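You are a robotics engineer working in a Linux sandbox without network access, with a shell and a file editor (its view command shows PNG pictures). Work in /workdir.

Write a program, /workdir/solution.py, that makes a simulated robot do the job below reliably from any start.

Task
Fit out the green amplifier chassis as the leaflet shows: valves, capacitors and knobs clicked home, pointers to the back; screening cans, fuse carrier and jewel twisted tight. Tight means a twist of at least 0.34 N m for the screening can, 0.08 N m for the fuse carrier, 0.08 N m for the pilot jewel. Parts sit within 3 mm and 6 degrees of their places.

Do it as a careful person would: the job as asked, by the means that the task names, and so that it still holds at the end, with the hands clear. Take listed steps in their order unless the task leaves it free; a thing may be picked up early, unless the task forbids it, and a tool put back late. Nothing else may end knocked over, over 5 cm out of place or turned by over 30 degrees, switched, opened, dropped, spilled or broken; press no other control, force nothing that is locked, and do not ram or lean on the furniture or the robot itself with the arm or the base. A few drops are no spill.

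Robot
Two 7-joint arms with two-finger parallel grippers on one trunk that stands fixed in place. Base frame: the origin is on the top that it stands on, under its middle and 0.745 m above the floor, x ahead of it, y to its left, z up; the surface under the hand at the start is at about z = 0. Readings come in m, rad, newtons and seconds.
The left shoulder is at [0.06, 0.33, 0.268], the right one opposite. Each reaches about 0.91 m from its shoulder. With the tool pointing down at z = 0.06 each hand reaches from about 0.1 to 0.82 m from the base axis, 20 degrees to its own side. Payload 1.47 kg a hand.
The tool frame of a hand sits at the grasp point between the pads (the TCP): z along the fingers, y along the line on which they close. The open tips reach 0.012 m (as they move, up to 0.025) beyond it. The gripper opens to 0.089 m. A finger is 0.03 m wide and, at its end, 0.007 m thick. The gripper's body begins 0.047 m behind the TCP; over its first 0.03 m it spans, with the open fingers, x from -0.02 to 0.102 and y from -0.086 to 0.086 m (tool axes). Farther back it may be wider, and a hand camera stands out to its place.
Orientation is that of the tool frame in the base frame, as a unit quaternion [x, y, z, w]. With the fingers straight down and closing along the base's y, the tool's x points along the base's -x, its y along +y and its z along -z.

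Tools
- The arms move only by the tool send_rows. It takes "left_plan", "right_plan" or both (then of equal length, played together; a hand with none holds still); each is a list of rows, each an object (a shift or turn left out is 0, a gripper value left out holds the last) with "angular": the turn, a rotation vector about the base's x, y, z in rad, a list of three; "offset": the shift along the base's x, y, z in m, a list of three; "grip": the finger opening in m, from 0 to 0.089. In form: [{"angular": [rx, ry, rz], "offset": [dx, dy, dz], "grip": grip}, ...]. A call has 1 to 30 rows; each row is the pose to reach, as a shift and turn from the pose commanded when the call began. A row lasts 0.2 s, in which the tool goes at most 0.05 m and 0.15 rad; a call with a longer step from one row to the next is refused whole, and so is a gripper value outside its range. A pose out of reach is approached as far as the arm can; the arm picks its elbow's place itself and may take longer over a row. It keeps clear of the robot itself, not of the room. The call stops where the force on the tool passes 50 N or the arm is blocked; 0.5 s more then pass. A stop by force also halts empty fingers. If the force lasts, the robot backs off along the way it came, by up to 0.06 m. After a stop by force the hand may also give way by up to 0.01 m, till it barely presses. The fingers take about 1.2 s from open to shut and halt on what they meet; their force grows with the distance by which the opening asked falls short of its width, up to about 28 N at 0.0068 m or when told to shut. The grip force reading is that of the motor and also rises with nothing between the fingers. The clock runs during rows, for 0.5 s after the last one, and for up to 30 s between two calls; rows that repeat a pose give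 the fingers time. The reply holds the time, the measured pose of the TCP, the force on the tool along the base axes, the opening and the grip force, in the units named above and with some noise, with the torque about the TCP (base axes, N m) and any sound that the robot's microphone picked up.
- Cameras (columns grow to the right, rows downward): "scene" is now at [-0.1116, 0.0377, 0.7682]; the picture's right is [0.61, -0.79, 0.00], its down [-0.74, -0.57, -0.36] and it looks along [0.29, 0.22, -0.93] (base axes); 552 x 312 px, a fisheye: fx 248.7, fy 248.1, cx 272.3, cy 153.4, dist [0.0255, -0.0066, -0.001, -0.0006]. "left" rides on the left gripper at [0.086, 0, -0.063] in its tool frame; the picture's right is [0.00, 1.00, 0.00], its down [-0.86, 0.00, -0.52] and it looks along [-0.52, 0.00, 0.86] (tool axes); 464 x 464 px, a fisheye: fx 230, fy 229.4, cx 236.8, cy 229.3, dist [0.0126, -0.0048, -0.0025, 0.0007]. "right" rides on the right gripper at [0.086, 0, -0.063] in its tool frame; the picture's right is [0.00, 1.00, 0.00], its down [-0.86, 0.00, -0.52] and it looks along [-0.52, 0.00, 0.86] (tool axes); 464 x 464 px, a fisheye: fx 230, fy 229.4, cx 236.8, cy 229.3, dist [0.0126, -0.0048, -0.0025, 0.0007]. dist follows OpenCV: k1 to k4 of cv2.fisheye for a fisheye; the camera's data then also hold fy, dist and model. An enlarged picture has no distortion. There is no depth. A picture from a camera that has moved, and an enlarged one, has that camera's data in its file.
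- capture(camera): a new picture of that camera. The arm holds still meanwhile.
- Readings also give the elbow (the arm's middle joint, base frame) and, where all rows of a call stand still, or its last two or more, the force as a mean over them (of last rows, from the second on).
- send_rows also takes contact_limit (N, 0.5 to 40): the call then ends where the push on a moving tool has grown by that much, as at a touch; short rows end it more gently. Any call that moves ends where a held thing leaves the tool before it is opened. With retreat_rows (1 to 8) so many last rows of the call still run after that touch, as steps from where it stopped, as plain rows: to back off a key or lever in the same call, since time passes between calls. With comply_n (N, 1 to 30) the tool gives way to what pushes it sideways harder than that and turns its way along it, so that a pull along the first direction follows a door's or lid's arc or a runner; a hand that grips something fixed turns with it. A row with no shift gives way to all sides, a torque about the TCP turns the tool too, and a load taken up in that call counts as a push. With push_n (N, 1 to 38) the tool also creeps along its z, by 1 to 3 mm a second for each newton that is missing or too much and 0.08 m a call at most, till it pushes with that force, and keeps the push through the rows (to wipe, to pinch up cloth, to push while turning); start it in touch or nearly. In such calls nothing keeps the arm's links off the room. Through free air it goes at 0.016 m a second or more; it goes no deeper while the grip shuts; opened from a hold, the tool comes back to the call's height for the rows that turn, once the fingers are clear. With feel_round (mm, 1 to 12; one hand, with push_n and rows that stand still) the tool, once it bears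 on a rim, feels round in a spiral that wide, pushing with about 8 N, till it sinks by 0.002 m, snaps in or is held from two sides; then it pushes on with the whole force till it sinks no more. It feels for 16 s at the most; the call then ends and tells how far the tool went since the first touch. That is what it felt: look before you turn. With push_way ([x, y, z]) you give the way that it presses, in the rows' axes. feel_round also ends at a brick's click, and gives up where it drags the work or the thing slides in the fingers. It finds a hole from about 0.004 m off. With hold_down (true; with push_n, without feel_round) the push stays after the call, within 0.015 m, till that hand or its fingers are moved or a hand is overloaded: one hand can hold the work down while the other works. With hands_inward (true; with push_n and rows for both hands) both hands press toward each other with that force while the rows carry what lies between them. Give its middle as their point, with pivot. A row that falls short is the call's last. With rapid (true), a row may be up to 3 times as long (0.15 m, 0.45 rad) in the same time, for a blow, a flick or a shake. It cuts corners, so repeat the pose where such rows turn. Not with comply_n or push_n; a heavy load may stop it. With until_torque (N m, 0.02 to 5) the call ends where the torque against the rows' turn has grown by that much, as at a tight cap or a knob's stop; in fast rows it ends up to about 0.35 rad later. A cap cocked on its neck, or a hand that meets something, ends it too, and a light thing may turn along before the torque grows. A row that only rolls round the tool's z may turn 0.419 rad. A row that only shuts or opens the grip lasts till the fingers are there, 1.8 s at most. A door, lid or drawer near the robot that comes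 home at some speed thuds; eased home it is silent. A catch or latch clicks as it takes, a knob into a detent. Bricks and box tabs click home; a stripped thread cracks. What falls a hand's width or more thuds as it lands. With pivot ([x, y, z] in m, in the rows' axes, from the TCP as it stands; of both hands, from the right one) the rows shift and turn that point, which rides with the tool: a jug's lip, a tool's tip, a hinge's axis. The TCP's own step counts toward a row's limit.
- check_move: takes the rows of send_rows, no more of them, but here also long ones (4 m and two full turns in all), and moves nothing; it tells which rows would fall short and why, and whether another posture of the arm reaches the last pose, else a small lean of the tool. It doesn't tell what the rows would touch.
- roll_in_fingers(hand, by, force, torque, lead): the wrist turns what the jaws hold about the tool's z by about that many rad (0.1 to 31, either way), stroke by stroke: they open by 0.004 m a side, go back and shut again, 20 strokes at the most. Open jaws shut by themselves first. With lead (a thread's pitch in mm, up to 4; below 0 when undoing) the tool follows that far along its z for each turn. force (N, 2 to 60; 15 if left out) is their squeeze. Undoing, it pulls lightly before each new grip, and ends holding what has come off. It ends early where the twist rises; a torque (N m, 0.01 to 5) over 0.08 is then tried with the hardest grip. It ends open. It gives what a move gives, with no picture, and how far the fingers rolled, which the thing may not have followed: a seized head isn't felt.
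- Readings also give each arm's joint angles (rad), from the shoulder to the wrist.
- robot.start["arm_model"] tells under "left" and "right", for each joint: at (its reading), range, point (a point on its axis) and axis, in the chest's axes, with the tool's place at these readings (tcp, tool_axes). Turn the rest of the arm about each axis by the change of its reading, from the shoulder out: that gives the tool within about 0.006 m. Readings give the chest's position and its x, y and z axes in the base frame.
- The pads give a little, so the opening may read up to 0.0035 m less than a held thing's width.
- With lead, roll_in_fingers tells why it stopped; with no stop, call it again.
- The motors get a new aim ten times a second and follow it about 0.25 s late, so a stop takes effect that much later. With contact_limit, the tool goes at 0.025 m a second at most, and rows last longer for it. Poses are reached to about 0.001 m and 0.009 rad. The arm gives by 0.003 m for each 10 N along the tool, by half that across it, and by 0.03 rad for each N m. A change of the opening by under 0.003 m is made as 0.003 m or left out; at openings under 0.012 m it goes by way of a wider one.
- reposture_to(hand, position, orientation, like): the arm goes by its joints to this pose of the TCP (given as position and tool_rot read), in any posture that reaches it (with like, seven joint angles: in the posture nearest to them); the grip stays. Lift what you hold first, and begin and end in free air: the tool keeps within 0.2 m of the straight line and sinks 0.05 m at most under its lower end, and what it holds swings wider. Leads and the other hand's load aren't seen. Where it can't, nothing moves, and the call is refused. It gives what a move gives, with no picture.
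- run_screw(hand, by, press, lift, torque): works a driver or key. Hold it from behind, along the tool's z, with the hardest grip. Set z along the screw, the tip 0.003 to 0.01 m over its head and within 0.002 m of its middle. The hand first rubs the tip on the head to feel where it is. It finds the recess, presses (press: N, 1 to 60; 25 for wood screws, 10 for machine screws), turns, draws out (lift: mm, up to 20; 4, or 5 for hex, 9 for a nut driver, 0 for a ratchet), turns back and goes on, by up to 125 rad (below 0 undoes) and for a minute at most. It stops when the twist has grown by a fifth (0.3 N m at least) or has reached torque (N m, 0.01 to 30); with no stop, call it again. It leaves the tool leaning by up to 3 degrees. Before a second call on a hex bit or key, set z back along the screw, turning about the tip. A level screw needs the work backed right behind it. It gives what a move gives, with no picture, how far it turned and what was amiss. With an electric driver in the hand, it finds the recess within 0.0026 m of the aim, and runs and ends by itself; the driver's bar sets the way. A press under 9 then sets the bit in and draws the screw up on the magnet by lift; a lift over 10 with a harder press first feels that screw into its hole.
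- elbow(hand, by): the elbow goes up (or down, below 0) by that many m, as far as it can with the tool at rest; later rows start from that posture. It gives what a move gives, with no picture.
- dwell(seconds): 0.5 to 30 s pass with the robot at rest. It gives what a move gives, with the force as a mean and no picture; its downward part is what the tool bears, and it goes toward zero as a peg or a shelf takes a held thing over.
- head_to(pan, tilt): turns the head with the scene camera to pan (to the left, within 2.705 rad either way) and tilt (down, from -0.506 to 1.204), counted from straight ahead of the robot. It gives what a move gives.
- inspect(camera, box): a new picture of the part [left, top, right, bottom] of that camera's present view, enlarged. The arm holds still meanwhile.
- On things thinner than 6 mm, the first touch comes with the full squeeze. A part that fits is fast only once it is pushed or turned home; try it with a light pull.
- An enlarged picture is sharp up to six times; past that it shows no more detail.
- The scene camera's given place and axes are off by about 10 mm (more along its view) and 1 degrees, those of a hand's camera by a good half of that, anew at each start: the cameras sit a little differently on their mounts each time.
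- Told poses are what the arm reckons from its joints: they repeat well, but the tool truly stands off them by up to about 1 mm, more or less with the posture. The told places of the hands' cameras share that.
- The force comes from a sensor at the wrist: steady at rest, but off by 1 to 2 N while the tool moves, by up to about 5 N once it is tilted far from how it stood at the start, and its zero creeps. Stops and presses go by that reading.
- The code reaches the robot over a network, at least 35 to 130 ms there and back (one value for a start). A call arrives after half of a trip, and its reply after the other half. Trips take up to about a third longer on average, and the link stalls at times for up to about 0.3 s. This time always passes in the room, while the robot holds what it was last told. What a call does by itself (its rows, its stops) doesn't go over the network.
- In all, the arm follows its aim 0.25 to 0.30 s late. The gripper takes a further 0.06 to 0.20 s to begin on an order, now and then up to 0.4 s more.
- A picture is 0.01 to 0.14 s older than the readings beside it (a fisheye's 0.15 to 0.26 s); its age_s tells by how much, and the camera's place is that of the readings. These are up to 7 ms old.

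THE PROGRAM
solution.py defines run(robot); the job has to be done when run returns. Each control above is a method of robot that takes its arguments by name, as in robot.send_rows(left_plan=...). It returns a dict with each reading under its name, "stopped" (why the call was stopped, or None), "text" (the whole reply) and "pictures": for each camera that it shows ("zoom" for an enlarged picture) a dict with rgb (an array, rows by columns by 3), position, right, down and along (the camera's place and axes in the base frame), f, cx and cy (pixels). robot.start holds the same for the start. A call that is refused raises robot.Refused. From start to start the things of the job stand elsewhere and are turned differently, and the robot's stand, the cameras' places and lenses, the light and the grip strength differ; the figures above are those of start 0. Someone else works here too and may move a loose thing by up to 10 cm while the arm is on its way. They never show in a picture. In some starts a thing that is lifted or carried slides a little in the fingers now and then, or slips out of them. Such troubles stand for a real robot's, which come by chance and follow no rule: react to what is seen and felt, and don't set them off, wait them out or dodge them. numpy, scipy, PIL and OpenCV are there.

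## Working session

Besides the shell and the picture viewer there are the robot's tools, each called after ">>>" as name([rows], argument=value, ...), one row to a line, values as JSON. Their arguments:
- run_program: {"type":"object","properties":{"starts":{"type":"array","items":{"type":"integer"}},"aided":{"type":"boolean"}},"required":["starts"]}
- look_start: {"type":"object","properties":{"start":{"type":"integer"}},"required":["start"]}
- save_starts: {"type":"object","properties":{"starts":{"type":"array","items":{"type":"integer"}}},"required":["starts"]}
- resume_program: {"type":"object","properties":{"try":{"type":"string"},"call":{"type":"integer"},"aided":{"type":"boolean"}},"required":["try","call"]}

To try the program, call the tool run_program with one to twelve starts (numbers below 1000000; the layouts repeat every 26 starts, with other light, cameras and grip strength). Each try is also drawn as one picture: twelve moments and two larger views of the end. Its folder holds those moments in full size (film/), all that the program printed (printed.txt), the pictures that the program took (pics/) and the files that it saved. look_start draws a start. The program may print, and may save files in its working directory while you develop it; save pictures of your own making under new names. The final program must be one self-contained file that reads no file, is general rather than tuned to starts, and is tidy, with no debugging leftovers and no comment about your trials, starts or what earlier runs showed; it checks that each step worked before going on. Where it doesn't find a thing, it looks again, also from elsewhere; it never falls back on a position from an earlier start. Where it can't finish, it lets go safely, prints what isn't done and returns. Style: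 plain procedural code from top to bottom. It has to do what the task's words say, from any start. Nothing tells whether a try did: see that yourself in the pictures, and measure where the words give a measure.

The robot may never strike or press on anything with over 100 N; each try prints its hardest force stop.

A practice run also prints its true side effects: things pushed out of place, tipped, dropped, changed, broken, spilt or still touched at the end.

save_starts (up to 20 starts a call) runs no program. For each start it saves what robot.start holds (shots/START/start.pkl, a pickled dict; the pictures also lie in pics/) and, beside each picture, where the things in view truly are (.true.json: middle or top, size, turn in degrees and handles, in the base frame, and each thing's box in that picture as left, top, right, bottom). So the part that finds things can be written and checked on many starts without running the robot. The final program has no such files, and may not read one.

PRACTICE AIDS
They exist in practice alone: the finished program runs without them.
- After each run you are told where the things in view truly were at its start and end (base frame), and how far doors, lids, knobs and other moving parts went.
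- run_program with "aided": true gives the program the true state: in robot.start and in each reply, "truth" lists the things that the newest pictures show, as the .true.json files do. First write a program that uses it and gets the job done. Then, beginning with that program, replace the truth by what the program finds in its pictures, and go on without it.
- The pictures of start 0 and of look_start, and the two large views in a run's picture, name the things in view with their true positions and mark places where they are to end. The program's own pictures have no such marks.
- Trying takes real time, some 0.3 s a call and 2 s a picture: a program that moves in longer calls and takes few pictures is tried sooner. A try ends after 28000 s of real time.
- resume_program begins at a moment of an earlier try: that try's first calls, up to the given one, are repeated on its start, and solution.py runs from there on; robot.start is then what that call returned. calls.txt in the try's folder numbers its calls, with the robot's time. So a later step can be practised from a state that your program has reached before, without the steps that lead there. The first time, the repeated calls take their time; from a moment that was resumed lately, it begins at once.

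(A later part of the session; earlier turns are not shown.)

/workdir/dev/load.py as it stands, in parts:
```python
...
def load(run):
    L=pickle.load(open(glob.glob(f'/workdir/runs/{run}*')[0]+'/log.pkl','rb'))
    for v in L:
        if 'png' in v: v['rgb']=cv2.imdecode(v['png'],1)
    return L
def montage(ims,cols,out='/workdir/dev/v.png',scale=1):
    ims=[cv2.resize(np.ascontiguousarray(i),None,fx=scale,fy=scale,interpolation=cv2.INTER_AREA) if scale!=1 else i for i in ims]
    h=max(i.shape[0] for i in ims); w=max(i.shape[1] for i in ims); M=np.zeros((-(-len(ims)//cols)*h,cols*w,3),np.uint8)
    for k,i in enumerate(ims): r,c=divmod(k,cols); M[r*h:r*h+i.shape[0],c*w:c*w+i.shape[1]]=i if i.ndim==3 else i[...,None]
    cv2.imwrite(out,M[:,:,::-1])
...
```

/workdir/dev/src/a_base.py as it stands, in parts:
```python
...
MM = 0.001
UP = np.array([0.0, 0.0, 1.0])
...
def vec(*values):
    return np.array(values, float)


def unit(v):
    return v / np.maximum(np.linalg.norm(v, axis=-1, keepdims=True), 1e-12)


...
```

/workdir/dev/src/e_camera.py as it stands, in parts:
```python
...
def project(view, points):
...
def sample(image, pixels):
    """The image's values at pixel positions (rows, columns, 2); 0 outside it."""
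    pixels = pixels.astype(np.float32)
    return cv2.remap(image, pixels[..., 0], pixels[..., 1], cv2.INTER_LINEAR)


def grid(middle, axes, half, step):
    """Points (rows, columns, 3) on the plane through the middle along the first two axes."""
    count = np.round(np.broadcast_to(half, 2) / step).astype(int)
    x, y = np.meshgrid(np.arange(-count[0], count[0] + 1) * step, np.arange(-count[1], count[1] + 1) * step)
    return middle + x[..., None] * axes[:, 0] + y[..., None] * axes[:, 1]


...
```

>>> run_program(starts=[0,4,6,14,21,24,11,2], aided=true)

```text
start 0: the program ran to its end; ended at 214 s after 210 calls; force stops 0; side effects: none; picture: runs/021_start0/film.png
truly, at the start (base frame, m): brown-footed valve middle [0.793, 0.419, 0.027], turned 89.0 degrees; black-footed valve middle [0.525, 0.5, 0.028], turned -37.0 degrees; black-footed valve middle [0.367, 0.5, 0.016], turned 17.0 degrees; small glass valve middle [0.66, 0.361, 0.049], turned -135.0 degrees; screening can middle [0.593, 0.18, 0.021], turned 55.0 degrees; small glass valve middle [0.61, 0.411, 0.049], turned -135.0 degrees; screening can middle [0.24, -0.022, 0.027], turned -35.0 degrees; small glass valve middle [0.561, 0.46, 0.049], turned -135.0 degrees; screening can middle [0.072, 0.001, 0.015], turned 24.0 degrees; tall can capacitor middle [0.77, 0.497, 0.029], turned -149.0 degrees; tall can capacitor middle [0.695, 0.557, 0.029], turned -77.0 degrees; pointer knob middle [0.318, -0.102, 0.009], turned -57.0 degrees; pointer knob middle [0.29, -0.001, 0.023], turned 27.0 degrees; pointer knob middle [0.215, -0.072, 0.023], turned 72.0 degrees; pointer knob middle [0.138, 0.198, 0.009], turned 18.0 degrees; fuse carrier middle [0.225, 0.099, 0.024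], turned -41.0 degrees
truly, at the end (base frame, m): brown-footed valve middle [0.793, 0.419, 0.027], turned 89.0 degrees; black-footed valve middle [0.367, 0.5, 0.016], turned 17.0 degrees; screening can middle [0.593, 0.18, 0.021], turned 55.0 degrees; screening can middle [0.24, -0.022, 0.027], turned -35.0 degrees; screening can middle [0.072, 0.001, 0.015], turned 24.0 degrees; tall can capacitor middle [0.77, 0.497, 0.029], turned -149.0 degrees; pointer knob middle [0.318, -0.102, 0.009], turned -57.0 degrees; pointer knob middle [0.29, -0.001, 0.023], turned 27.0 degrees; pointer knob middle [0.215, -0.072, 0.023], turned 72.0 degrees; pointer knob middle [0.138, 0.198, 0.009], turned 18.0 degrees; fuse carrier middle [0.225, 0.099, 0.024], turned -41.0 degrees; pilot jewel middle [0.177, -0.028, 0.024], turned 5.0 degrees; chassis board middle [0.443, 0.264, 0.016], turned -135.0 degrees; green amplifier chassis middle [0.457, 0.25, 0.067], turned -135.0 degrees
left True [455.9 249.5   0.8] -135.08 [-1.1  3.1 -0.3] 31
right False [455.9 249.5   0.8] -135.08 [0. 0. 0.] 50
17 ['pilot']
no view brown-footed valve [0.793 0.419 0.027]

start 4: the program ran to its end; ended at 207 s after 195 calls; force stops 0; side effects: none; picture: runs/021_start4/film.png
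truly, at the start (base frame, m): brown-footed valve middle [0.822, 0.273, 0.016], turned -37.0 degrees; black-footed valve middle [0.426, 0.456, 0.026], turned 168.0 degrees; black-footed valve middle [0.564, 0.567, 0.027], turned 82.0 degrees; small glass valve middle [0.66, 0.361, 0.049], turned -135.0 degrees; screening can middle [0.542, 0.105, 0.015], turned -88.0 degrees; small glass valve middle [0.61, 0.411, 0.049], turned -135.0 degrees; screening can middle [0.335, 0.122, 0.027], turned 41.0 degrees; small glass valve middle [0.561, 0.46, 0.049], turned -135.0 degrees; screening can middle [0.315, 0.278, 0.027], turned -89.0 degrees; tall can capacitor middle [0.755, 0.513, 0.029], turned -111.0 degrees; tall can capacitor middle [0.737, 0.458, 0.029], turned -148.0 degrees; pointer knob middle [0.229, -0.066, 0.023], turned -148.0 degrees; pointer knob middle [0.225, 0.058, 0.023], turned -103.0 degrees; pointer knob middle [0.32, 0.0, 0.023], turned 149.0 degrees; pointer knob middle [0.09, 0.153, 0.011], turned -90.0 degrees; fuse carrier middle [0.277, 0.343, 0.012], turned -26.0 degrees
truly, at the end (base frame, m): brown-footed valve middle [0.822, 0.273, 0.016], turned -37.0 degrees; black-footed valve middle [0.426, 0.456, 0.026], turned 168.0 degrees; black-footed valve middle [0.564, 0.567, 0.027], turned 82.0 degrees; screening can middle [0.542, 0.105, 0.015], turned -88.0 degrees; screening can middle [0.335, 0.122, 0.027], turned 41.0 degrees; screening can middle [0.315, 0.278, 0.027], turned -89.0 degrees; tall can capacitor middle [0.755, 0.513, 0.029], turned -111.0 degrees; tall can capacitor middle [0.737, 0.458, 0.029], turned -148.0 degrees; pointer knob middle [0.229, -0.066, 0.023], turned -148.0 degrees; pointer knob middle [0.225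, 0.058, 0.023], turned -103.0 degrees; pointer knob middle [0.32, 0.0, 0.023], turned 149.0 degrees; pointer knob middle [0.09, 0.153, 0.011], turned -90.0 degrees; fuse carrier middle [0.277, 0.343, 0.012], turned -26.0 degrees; pilot jewel middle [0.165, -0.057, 0.011], turned 135.0 degrees; chassis board middle [0.443, 0.264, 0.016], turned -135.0 degrees; teal t-shirt middle [0.69, 0.784, 0.044], its own corners (two of the hem, then the upper outer ends) [[0.629, 0.712, 0.004], [0.684, 0.805, 0.002], [0.724, 0.636, 0.012], [0.599, 0.777, 0.001]], the middle of its top edge [0.791, 0.839, 0.005], 12% lying open
left True [454.8 249.3  -2.5] -135.07 [2.3 1.4 5.7] 31
right False [454.8 249.3  -2.5] -135.07 [0. 0. 0.] 52
16 []
no view brown-footed valve [0.822 0.273 0.016]

start 6: the program ran to its end; ended at 212 s after 203 calls; force stops 0; side effects: none; picture: runs/021_start6/film.png
truly, at the start (base frame, m): brown-footed valve middle [0.796, 0.404, 0.025], turned -6.0 degrees; black-footed valve middle [0.563, 0.553, 0.028], turned 119.0 degrees; black-footed valve middle [0.423, 0.416, 0.028], turned 110.0 degrees; small glass valve middle [0.66, 0.361, 0.049], turned -135.0 degrees; screening can middle [0.504, 0.065, 0.014], turned -7.0 degrees; small glass valve middle [0.61, 0.411, 0.049], turned -135.0 degrees; screening can middle [0.304, -0.018, 0.027], turned 100.0 degrees; small glass valve middle [0.561, 0.46, 0.049], turned -135.0 degrees; screening can middle [0.278, 0.277, 0.027], turned 127.0 degrees; tall can capacitor middle [0.766, 0.519, 0.028], turned 35.0 degrees; tall can capacitor middle [0.722, 0.569, 0.026], turned 13.0 degrees; pointer knob middle [0.21, -0.085, 0.014], turned -21.0 degrees; pointer knob middle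 [0.334, 0.041, 0.023], turned -20.0 degrees; pointer knob middle [0.195, 0.021, 0.023], turned -44.0 degrees; pointer knob middle [0.13, 0.182, 0.009], turned 6.0 degrees; fuse carrier middle [0.253, 0.212, 0.024], turned -120.0 degrees
truly, at the end (base frame, m): brown-footed valve middle [0.796, 0.404, 0.025], turned -6.0 degrees; black-footed valve middle [0.563, 0.553, 0.028], turned 119.0 degrees; black-footed valve middle [0.423, 0.416, 0.028], turned 110.0 degrees; screening can middle [0.504, 0.065, 0.014], turned -7.0 degrees; screening can middle [0.304, -0.018, 0.027], turned 100.0 degrees; screening can middle [0.278, 0.277, 0.027], turned 127.0 degrees; tall can capacitor middle [0.766, 0.519, 0.028], turned 35.0 degrees; tall can capacitor middle [0.722, 0.569, 0.026], turned 13.0 degrees; pointer knob middle [0.21, -0.085, 0.014], turned -21.0 degrees; pointer knob middle [0.334, 0.041, 0.023], turned -20.0 degrees; pointer knob middle [0.195, 0.021, 0.023], turned -44.0 degrees; pointer knob middle [0.13, 0.182, 0.009], turned 6.0 degrees; fuse carrier middle [0.253, 0.212, 0.024], turned -120.0 degrees; pilot jewel middle [0.353, 0.088, 0.024], turned -110.0 degrees; chassis board middle [0.443, 0.264, 0.016], turned -135.0 degrees; green amplifier chassis middle [0.457, 0.25, 0.067], turned -135.0 degrees
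left True [455.5 249.9   0.3] -134.86 [4.  2.3 0.2] 31
right False [455.5 249.9   0.3] -134.86 [0. 0. 0.] 51
17 ['pilot']
no view brown-footed valve [0.796 0.404 0.025]
no view tall can capacitor [0.766 0.519 0.028]

start 14: the program ran to its end; ended at 230 s after 200 calls; force stops 0; side effects: none; picture: runs/021_start14/film.png
truly, at the start (base frame, m): brown-footed valve middle [0.893, 0.545, 0.016], turned 36.0 degrees; black-footed valve middle [0.433, 0.524, 0.015], turned 176.0 degrees; black-footed valve middle [0.384, 0.473, 0.015], turned 180.0 degrees; small glass valve middle [0.66, 0.361, 0.049], turned -135.0 degrees; screening can middle [0.465, 0.091, 0.027], turned 90.0 degrees; small glass valve middle [0.61, 0.411, 0.049], turned -135.0 degrees; screening can middle [0.424, 0.015, 0.022], turned 27.0 degrees; small glass valve middle [0.561, 0.46, 0.049], turned -135.0 degrees; screening can middle [0.289, 0.287, 0.026], turned -94.0 degrees; tall can capacitor middle [0.748, 0.381, 0.03], turned 138.0 degrees; tall can capacitor middle [0.733, 0.501, 0.03], turned -104.0 degrees; pointer knob middle [0.164, -0.013, 0.023], turned -165.0 degrees; pointer knob middle [0.253, -0.046, 0.023], turned 4.0 degrees; pointer knob middle [0.302, 0.099, 0.023], turned 13.0 degrees; pointer knob middle [0.081, 0.147, 0.009], turned 136.0 degrees; fuse carrier middle [0.131, 0.215, 0.012], turned 55.0 degrees
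truly, at the end (base frame, m): brown-footed valve middle [0.893, 0.545, 0.016], turned 36.0 degrees; black-footed valve middle [0.433, 0.524, 0.015], turned 176.0 degrees; black-footed valve middle [0.384, 0.473, 0.015], turned 180.0 degrees; screening can middle [0.465, 0.091, 0.027], turned 90.0 degrees; screening can middle [0.424, 0.015, 0.022], turned 27.0 degrees; screening can middle [0.289, 0.287, 0.026], turned -94.0 degrees; tall can capacitor middle [0.748, 0.381, 0.03], turned 138.0 degrees; tall can capacitor middle [0.733, 0.501, 0.03], turned -104.0 degrees; pointer knob middle [0.164, -0.013, 0.023], turned -165.0 degrees; pointer knob middle [0.253, -0.046, 0.023], turned 4.0 degrees; pointer knob middle [0.302, 0.099, 0.023], turned 13.0 degrees; pointer knob middle [0.081, 0.147, 0.009], turned 136.0 degrees; fuse carrier middle [0.131, 0.215, 0.012], turned 55.0 degrees; pilot jewel middle [0.231, 0.014, 0.024], turned 71.0 degrees; chassis board middle [0.443, 0.264, 0.016], turned -135.0 degrees; green amplifier chassis middle [0.457, 0.25, 0.067], turned -135.0 degrees
left True [455.7 249.6   0.1] -134.93 [ 5.9  6.4 -7.6] 32
right False [455.7 249.6   0.1] -134.93 [0. 0. 0.] 52
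16 []
no view brown-footed valve [0.893 0.545 0.016]
no view brown-footed valve [0.893 0.545 0.016]

start 21: the program ran to its end; ended at 204 s after 198 calls; force stops 0; side effects: none; picture: runs/021_start21/film.png
truly, at the start (base frame, m): brown-footed valve middle [0.708, 0.409, 0.06], turned -135.0 degrees; black-footed valve middle [0.484, 0.467, 0.028], turned 174.0 degrees; black-footed valve middle [0.557, 0.568, 0.027], turned -81.0 degrees; small glass valve middle [0.66, 0.361, 0.049], turned -135.0 degrees; screening can middle [0.451, 0.04, 0.021], turned 3.0 degrees; small glass valve middle [0.61, 0.411, 0.049], turned -135.0 degrees; screening can middle [0.213, -0.104, 0.021], turned 120.0 degrees; small glass valve middle [0.561, 0.46, 0.049], turned -135.0 degrees; screening can middle [0.243, 0.236, 0.026], turned -114.0 degrees; tall can capacitor middle [0.814, 0.623, 0.018], turned -113.0 degrees; tall can capacitor middle [0.788, 0.462, 0.029], turned 171.0 degrees; pointer knob middle [0.292, -0.069, 0.023], turned 29.0 degrees; pointer knob middle [0.22, 0.082, 0.023], turned -7.0 degrees; pointer knob middle [0.335, -0.033, 0.023], turned 149.0 degrees; pointer knob middle [0.118, 0.101, 0.023], turned 121.0 degrees; fuse carrier middle [0.166, 0.248, 0.016], turned 146.0 degrees
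truly, at the end (base frame, m): brown-footed valve middle [0.708, 0.409, 0.06], turned -135.0 degrees; black-footed valve middle [0.484, 0.467, 0.028], turned 174.0 degrees; black-footed valve middle [0.557, 0.568, 0.027], turned -81.0 degrees; screening can middle [0.451, 0.04, 0.021], turned 3.0 degrees; screening can middle [0.213, -0.104, 0.021], turned 120.0 degrees; small glass valve middle [0.561, 0.46, 0.049], turned -135.0 degrees; screening can middle [0.243, 0.236, 0.026], turned -114.0 degrees; tall can capacitor middle [0.814, 0.623, 0.018], turned -113.0 degrees; tall can capacitor middle [0.788, 0.462, 0.029], turned 171.0 degrees; pointer knob middle [0.292, -0.069, 0.023], turned 29.0 degrees; pointer knob middle [0.22, 0.082, 0.023], turned -7.0 degrees; pointer knob middle [0.335, -0.033, 0.023], turned 149.0 degrees; pointer knob middle [0.118, 0.101, 0.023], turned 121.0 degrees; fuse carrier middle [0.166, 0.248, 0.016], turned 146.0 degrees; pilot jewel middle [0.274, -0.015, 0.024], turned 110.0 degrees; chassis board middle [0.443, 0.264, 0.016], turned -135.0 degrees
left True [455.4 249.8  -0. ] -135.08 [ 1.1 -3.2  3.7] 30
right False [455.4 249.8  -0. ] -135.08 [0. 0. 0.] 50
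16 []
no view tall can capacitor [0.814 0.623 0.018]

start 24: the program ran to its end; ended at 193 s after 189 calls; force stops 0; side effects: none; picture: runs/021_start24/film.png
truly, at the start (base frame, m): brown-footed valve middle [0.672, 0.531, 0.028], turned -109.0 degrees; black-footed valve middle [0.456, 0.545, 0.016], turned 163.0 degrees; black-footed valve middle [0.412, 0.402, 0.028], turned 117.0 degrees; small glass valve middle [0.66, 0.361, 0.049], turned -135.0 degrees; screening can middle [0.422, -0.048, 0.015], turned 105.0 degrees; small glass valve middle [0.61, 0.411, 0.049], turned -135.0 degrees; screening can middle [0.234, -0.081, 0.026], turned -164.0 degrees; small glass valve middle [0.561, 0.46, 0.049], turned -135.0 degrees; screening can middle [0.193, 0.276, 0.015], turned -25.0 degrees; tall can capacitor middle [0.906, 0.413, 0.018], turned 167.0 degrees; tall can capacitor middle [0.75, 0.311, 0.017], turned -45.0 degrees; pointer knob middle [0.284, -0.038, 0.023], turned -44.0 degrees; pointer knob middle [0.203, 0.03, 0.023], turned -165.0 degrees; pointer knob middle [0.181, -0.034, 0.023], turned 46.0 degrees; pointer knob middle [0.257, 0.228, 0.023], turned 145.0 degrees; fuse carrier middle [0.024, 0.205, 0.012], turned 130.0 degrees
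truly, at the end (base frame, m): brown-footed valve middle [0.672, 0.531, 0.028], turned -109.0 degrees; black-footed valve middle [0.456, 0.545, 0.016], turned 163.0 degrees; black-footed valve middle [0.412, 0.402, 0.028], turned 117.0 degrees; screening can middle [0.422, -0.048, 0.015], turned 105.0 degrees; screening can middle [0.234, -0.081, 0.026], turned -164.0 degrees; screening can middle [0.193, 0.276, 0.015], turned -25.0 degrees; tall can capacitor middle [0.906, 0.413, 0.018], turned 167.0 degrees; tall can capacitor middle [0.75, 0.311, 0.017], turned -45.0 degrees; pointer knob middle [0.284, -0.038, 0.023], turned -44.0 degrees; pointer knob middle [0.203, 0.03, 0.023], turned -165.0 degrees; pointer knob middle [0.181, -0.034, 0.023], turned 46.0 degrees; pointer knob middle [0.257, 0.228, 0.023], turned 145.0 degrees; fuse carrier middle [0.024, 0.205, 0.012], turned 130.0 degrees; pilot jewel middle [0.317, 0.105, 0.024], turned -68.0 degrees; chassis board middle [0.443, 0.264, 0.016], turned -135.0 degrees; green amplifier chassis middle [0.457, 0.25, 0.067], turned -135.0 degrees
left True [456.5 250.    0.4] -134.99 [ 5.6  2.3 -1.2] 30
right False [456.5 250.    0.4] -134.99 [0. 0. 0.] 51
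16 []
no view fuse carrier [0.024 0.205 0.012]
no view tall can capacitor [0.906 0.413 0.018]
no view tall can capacitor [0.906 0.413 0.018]

start 11: the program ran to its end; ended at 198 s after 195 calls; force stops 0; side effects: none; picture: runs/021_start11/film.png
truly, at the start (base frame, m): brown-footed valve middle [0.827, 0.438, 0.025], turned -79.0 degrees; black-footed valve middle [0.429, 0.395, 0.028], turned 101.0 degrees; black-footed valve middle [0.533, 0.586, 0.022], turned 86.0 degrees; small glass valve middle [0.66, 0.361, 0.049], turned -135.0 degrees; screening can middle [0.486, 0.055, 0.015], turned -68.0 degrees; small glass valve middle [0.61, 0.411, 0.049], turned -135.0 degrees; screening can middle [0.178, -0.078, 0.014], turned -128.0 degrees; small glass valve middle [0.561, 0.46, 0.049], turned -135.0 degrees; screening can middle [0.215, 0.164, 0.027], turned -73.0 degrees; tall can capacitor middle [0.771, 0.292, 0.017], turned 74.0 degrees; tall can capacitor middle [0.736, 0.488, 0.03], turned -33.0 degrees; pointer knob middle [0.304, 0.04, 0.023], turned 81.0 degrees; pointer knob middle [0.226, 0.098, 0.023], turned 70.0 degrees; pointer knob middle [0.229, -0.104, 0.011], turned 28.0 degrees; pointer knob middle [0.238, 0.291, 0.011], turned 58.0 degrees; fuse carrier middle [0.14, 0.091, 0.024], turned 48.0 degrees
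truly, at the end (base frame, m): brown-footed valve middle [0.827, 0.438, 0.025], turned -79.0 degrees; black-footed valve middle [0.429, 0.395, 0.028], turned 101.0 degrees; black-footed valve middle [0.533, 0.586, 0.022], turned 86.0 degrees; screening can middle [0.486, 0.055, 0.015], turned -68.0 degrees; screening can middle [0.178, -0.078, 0.014], turned -128.0 degrees; screening can middle [0.215, 0.164, 0.027], turned -73.0 degrees; tall can capacitor middle [0.771, 0.292, 0.017], turned 74.0 degrees; tall can capacitor middle [0.736, 0.488, 0.03], turned -33.0 degrees; pointer knob middle [0.304, 0.04, 0.023], turned 81.0 degrees; pointer knob middle [0.226, 0.098, 0.023], turned 70.0 degrees; pointer knob middle [0.229, -0.104, 0.011], turned 28.0 degrees; pointer knob middle [0.238, 0.291, 0.011], turned 58.0 degrees; fuse carrier middle [0.14, 0.091, 0.024], turned 48.0 degrees; pilot jewel middle [0.257, 0.014, 0.024], turned -48.0 degrees; chassis board middle [0.443, 0.264, 0.016], turned -135.0 degrees; green amplifier chassis middle [0.457, 0.25, 0.067], turned -135.0 degrees
left True [456.  249.5  -2. ] -135.13 [ 5.6 -0.1  4.4] 29
right False [456.  249.5  -2. ] -135.13 [0. 0. 0.] 49
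16 []
no view brown-footed valve [0.827 0.438 0.025]
no view brown-footed valve [0.827 0.438 0.025]

start 2: the program ran to its end; ended at 195 s after 187 calls; force stops 0; side effects: none; picture: runs/021_start2/film.png
truly, at the start (base frame, m): brown-footed valve middle [0.843, 0.646, 0.016], turned -138.0 degrees; black-footed valve middle [0.694, 0.494, 0.06], turned -135.0 degrees; black-footed valve middle [0.412, 0.575, 0.016], turned 159.0 degrees; small glass valve middle [0.695, 0.397, 0.049], turned -135.0 degrees; screening can middle [0.407, 0.052, 0.026], turned -169.0 degrees; small glass valve middle [0.646, 0.446, 0.049], turned -135.0 degrees; screening can middle [0.339, 0.015, 0.027], turned -123.0 degrees; small glass valve middle [0.596, 0.496, 0.049], turned -135.0 degrees; screening can middle [0.181, 0.325, 0.015], turned 94.0 degrees; tall can capacitor middle [0.841, 0.443, 0.026], turned -37.0 degrees; tall can capacitor middle [0.795, 0.513, 0.029], turned 148.0 degrees; pointer knob middle [0.345, -0.067, 0.009], turned -38.0 degrees; pointer knob middle [0.29, -0.032, 0.023], turned 128.0 degrees; pointer knob middle [0.303, 0.136, 0.023], turned -49.0 degrees; pointer knob middle [0.169, 0.142, 0.023], turned -46.0 degrees; fuse carrier middle [0.192, 0.056, 0.023], turned -52.0 degrees
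truly, at the end (base frame, m): brown-footed valve middle [0.843, 0.646, 0.016], turned -138.0 degrees; black-footed valve middle [0.694, 0.494, 0.06], turned -135.0 degrees; black-footed valve middle [0.412, 0.575, 0.016], turned 159.0 degrees; screening can middle [0.407, 0.052, 0.026], turned -169.0 degrees; screening can middle [0.339, 0.015, 0.027], turned -123.0 degrees; screening can middle [0.181, 0.325, 0.015], turned 94.0 degrees; tall can capacitor middle [0.841, 0.443, 0.026], turned -37.0 degrees; tall can capacitor middle [0.795, 0.513, 0.029], turned 148.0 degrees; pointer knob middle [0.345, -0.067, 0.009], turned -38.0 degrees; pointer knob middle [0.29, -0.032, 0.023], turned 128.0 degrees; pointer knob middle [0.303, 0.136, 0.023], turned -49.0 degrees; pointer knob middle [0.169, 0.142, 0.023], turned -46.0 degrees; fuse carrier middle [0.192, 0.056, 0.023], turned -52.0 degrees; pilot jewel middle [0.199, 0.027, 0.024], turned 38.0 degrees; chassis board middle [0.478, 0.3, 0.016], turned -135.0 degrees; green amplifier chassis middle [0.492, 0.286, 0.067], turned -135.0 degrees
left True [491.5 284.9   2.2] -134.92 [-2.8  0.7  1.1] 31
right False [491.5 284.9   2.2] -134.92 [0. 0. 0.] 44
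17 ['pilot']
no view tall can capacitor [0.841 0.443 0.026]
no view tall can capacitor [0.795 0.513 0.029]
no view tall can capacitor [0.795 0.513 0.029]
no view brown-footed valve [0.843 0.646 0.016]
no view brown-footed valve [0.843 0.646 0.016]
```

```bash
cd /workdir; python3 - <<'EOF'
exec(open('/workdir/dev/load.py').read())
ims=[]
for s in (0,6):
    L=load('021_start%d'%s)
    ims+=[v['rgb'] for v in L if v['tag']=='close' and 'small' not in v['thing']['name']]
print(len(ims))
montage(ims[:54],9,scale=0.45)
EOF
```

```text
53
```

View /workdir/dev/v.png

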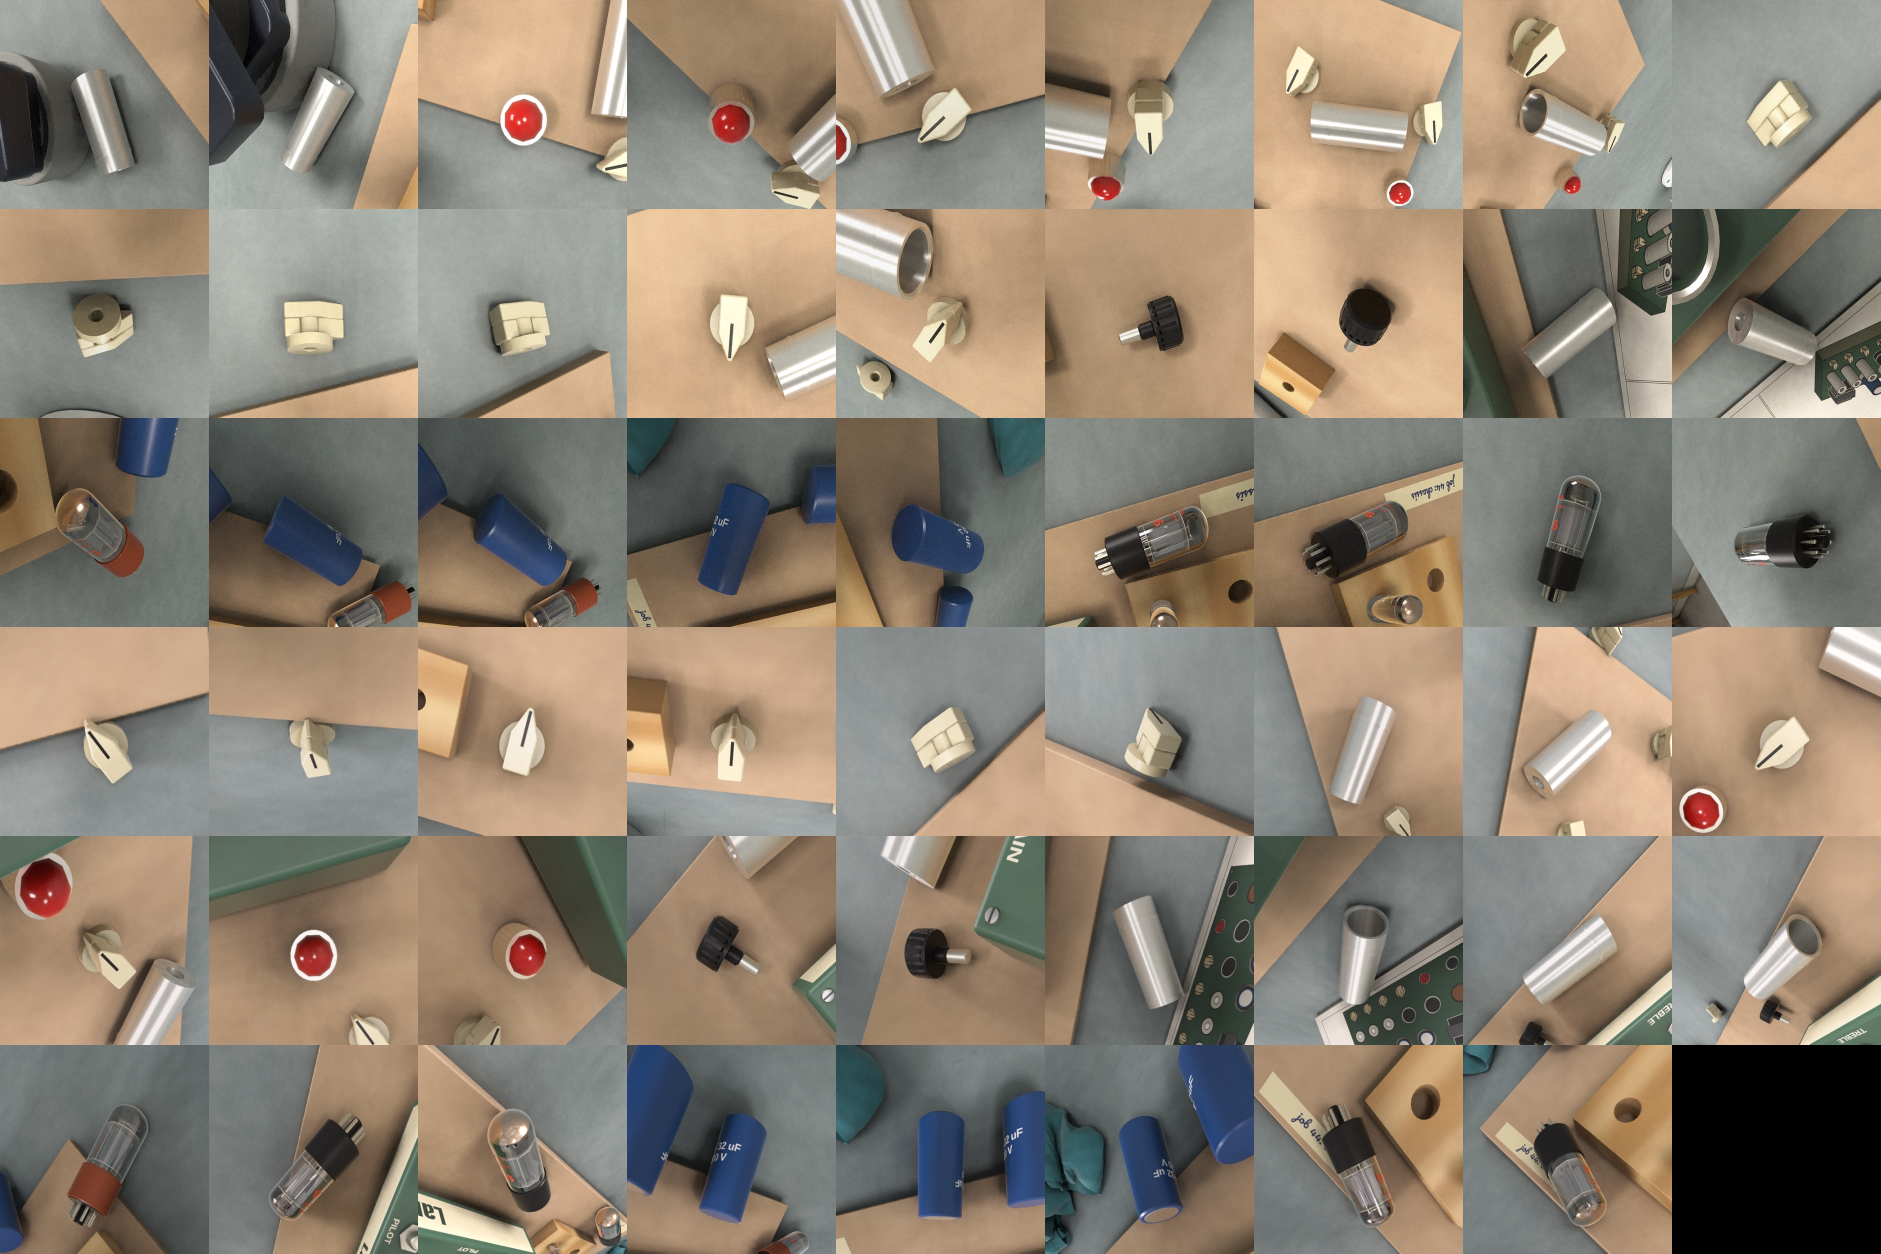

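```bash
cd /workdir; cat > dev/m9.py <<'EOF'
exec(open('/workdir/dev/load.py').read())
def rect(v,c,ex,ey,hx,hy,res=0.1):
    P=grid(c,np.c_[ex,-ey],(hx*MM,hy*MM),res*MM); im=sample(v['rgb'],project(v,P)).copy()
    im=(255*(im/255.)**0.7).astype(np.uint8)
    H,W=im.shape[:2]
    for x in range(-hx//5*5,hx,5):
        u=int(W//2+x/res); 
        for y in range(-hy//5*5,hy,5):
            w=int(H//2-y/res); cv2.circle(im,(u,w),2 if x%10==0 and y%10==0 else 1,(0,255,255) if x or y else (255,0,0),-1)
    return im
L=load('021_start0'); C=[v for v in L if v['tag']=='close']
ims=[]
def axis(t):
    a=np.radians(t['yaw']+90); return vec(np.cos(a),np.sin(a),0)
for v in C:
    t=v['thing']; c=vec(*t['centre']); d=unit(v['eye']-c)
    if v['k']==0 and d[2]>0.93: print(t['name'],t['tilt'],c,d)
def get(name,tilt=None,k=0,C=C): return [v for v in C if name in v['thing']['name'] and v['k']==k and (tilt is None or v['thing']['tilt']==tilt)]
for v,hx,hy in ((get('black')[1],48,20),(get('can',90)[1],48,20),(get('fuse')[0],24,20),(get('knob',100)[0],24,20)):
    t=v['thing']; ex=axis(t); ims.append(rect(v,vec(*t['centre']),ex,np.cross(UP,ex),hx,hy))
v=get('knob',0)[1]; t=v['thing']; ex=axis(t); ims.append(rect(v,vec(*t['centre'])+0.0105*UP,ex,np.cross(UP,ex),24,20))
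v=get('jewel',0)[0]; t=v['thing']; ex=axis(t); ims.append(rect(v,vec(*t['centre'])+0.002*UP,ex,np.cross(UP,ex),24,20))
M=np.vstack([np.hstack(ims[:2])[:,:1920],np.hstack(ims[2:])[:,:1920]])
cv2.imwrite('dev/v.png',M[:,:,::-1])
EOF
python3 dev/m9.py
```

```text
pilot jewel 0 [ 0.177 -0.028  0.024] [0.001 0.001 1.   ]
pointer knob 0 [ 0.215 -0.072  0.023] [ 0. -0.  1.]
screening can 90 [ 0.24  -0.022  0.027] [ 0.002 -0.004  1.   ]
pointer knob 100 [0.138 0.198 0.009] [ 0.003 -0.002  1.   ]
pointer knob 107 [ 0.318 -0.102  0.009] [ 0.002 -0.003  1.   ]
pointer knob 0 [ 0.29  -0.001  0.023] [-0.001 -0.004  1.   ]
fuse carrier 90 [0.225 0.099 0.024] [ 0.001 -0.004  1.   ]
screening can 79 [0.593 0.18  0.021] [-0.    -0.001  1.   ]
small glass valve 0 [0.66  0.361 0.049] [ 0.001 -0.001  1.   ]
small glass valve 0 [0.61  0.411 0.049] [-0.001  0.002  1.   ]
tall can capacitor 90 [0.77  0.497 0.029] [-0.253  0.107  0.962]
small glass valve 0 [0.561 0.46  0.049] [-0.002  0.003  1.   ]
tall can capacitor 90 [0.695 0.557 0.029] [0.002 0.001 1.   ]
black-footed valve 91 [0.525 0.5   0.028] [0.001 0.004 1.   ]
black-footed valve 91 [0.367 0.5   0.016] [ 0.003 -0.002  1.   ]
```

View /workdir/dev/v.png

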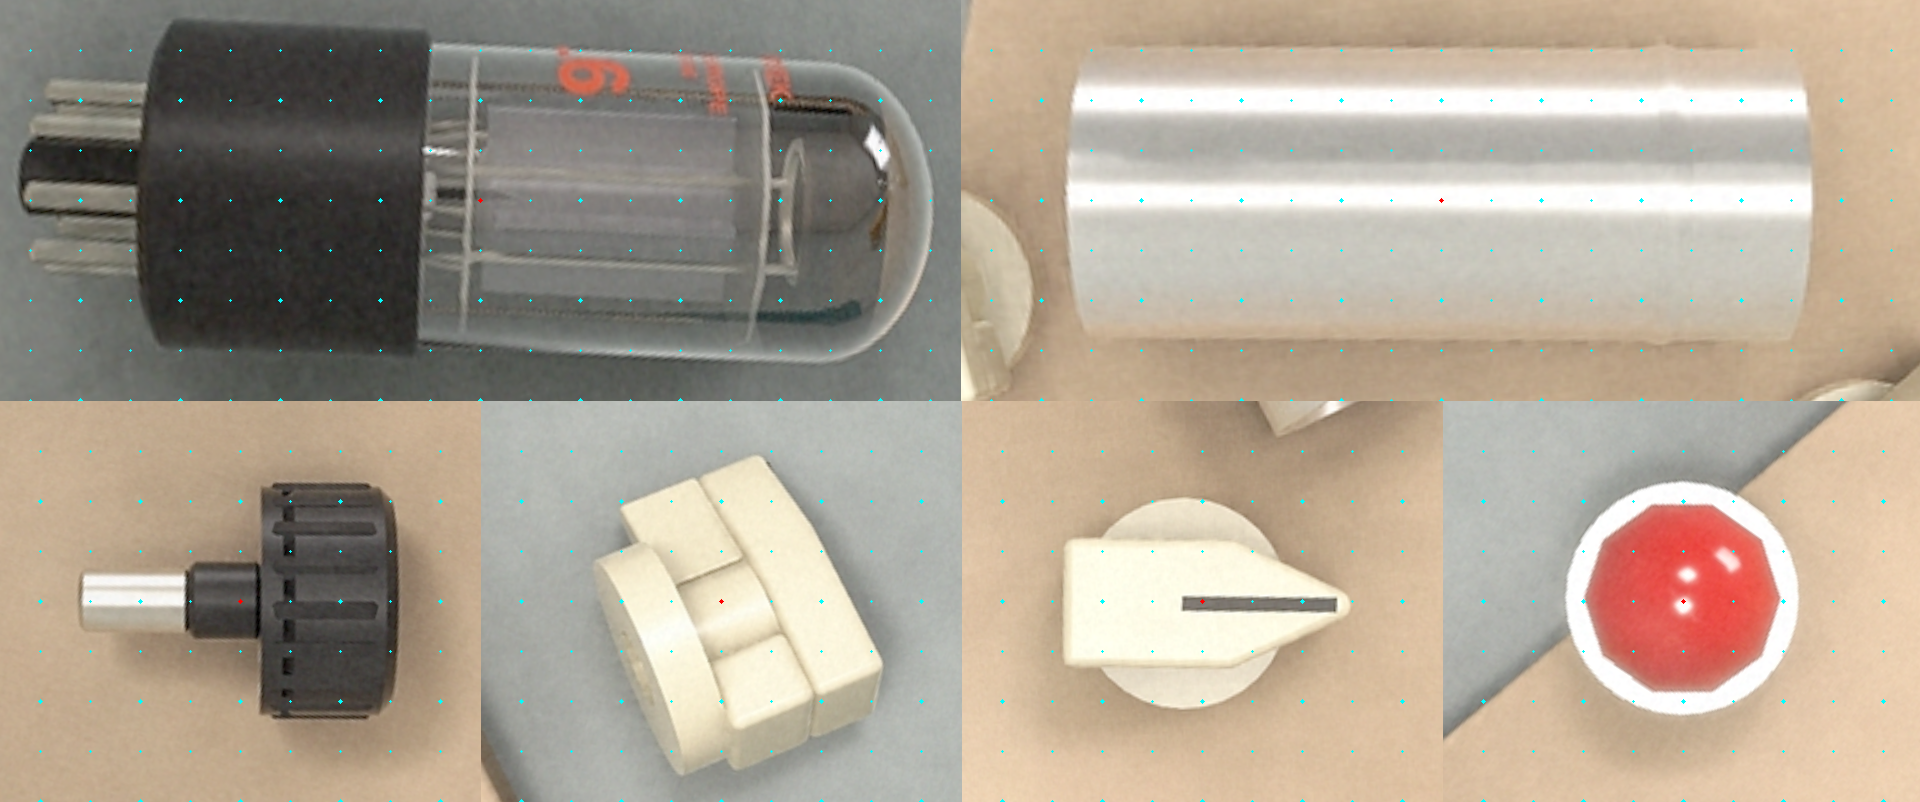

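```bash
cd /workdir; python3 - <<'EOF'
exec(open('/workdir/dev/load.py').read())
def rect(v,c,ex,ey,hx,hy,res=0.1):
    P=grid(c,np.c_[ex,-ey],(hx*MM,hy*MM),res*MM); im=sample(v['rgb'],project(v,P)).copy()
    im=(255*(im/255.)**0.7).astype(np.uint8)
    H,W=im.shape[:2]
    for x in range(-hx//5*5,hx,5):
        u=int(W//2+x/res); 
        for y in range(-hy//5*5,hy,5):
            w=int(H//2-y/res); cv2.circle(im,(u,w),2 if x%10==0 and y%10==0 else 1,(0,255,255) if x or y else (255,0,0),-1)
    return im
L=load('021_start0'); C=[v for v in L if v['tag']=='close']
def get(name,tilt=None,k=0,C=C): return [v for v in C if name in v['thing']['name'] and v['k']==k and (tilt is None or v['thing']['tilt']==tilt)]
ims=[]
for v in (get('small',k=1)[0],get('small',k=1)[2],get('jewel',k=1)[0],get('knob',0,k=1)[0]):
    c=vec(*v['thing']['centre']); ex=unit(np.cross(UP,v['eye']-c)); ims.append(rect(v,c,ex,UP,22,40))
ims+= [cv2.resize(v['rgb'],(441,441)) for v in get('small',k=0)[:2]+get('small',k=1)[:2]]
M=np.vstack([np.hstack(ims[:4]),np.hstack(ims[4:])])
cv2.imwrite('dev/v.png',M[:,:,::-1])
EOF
```

```text
(no output)
```

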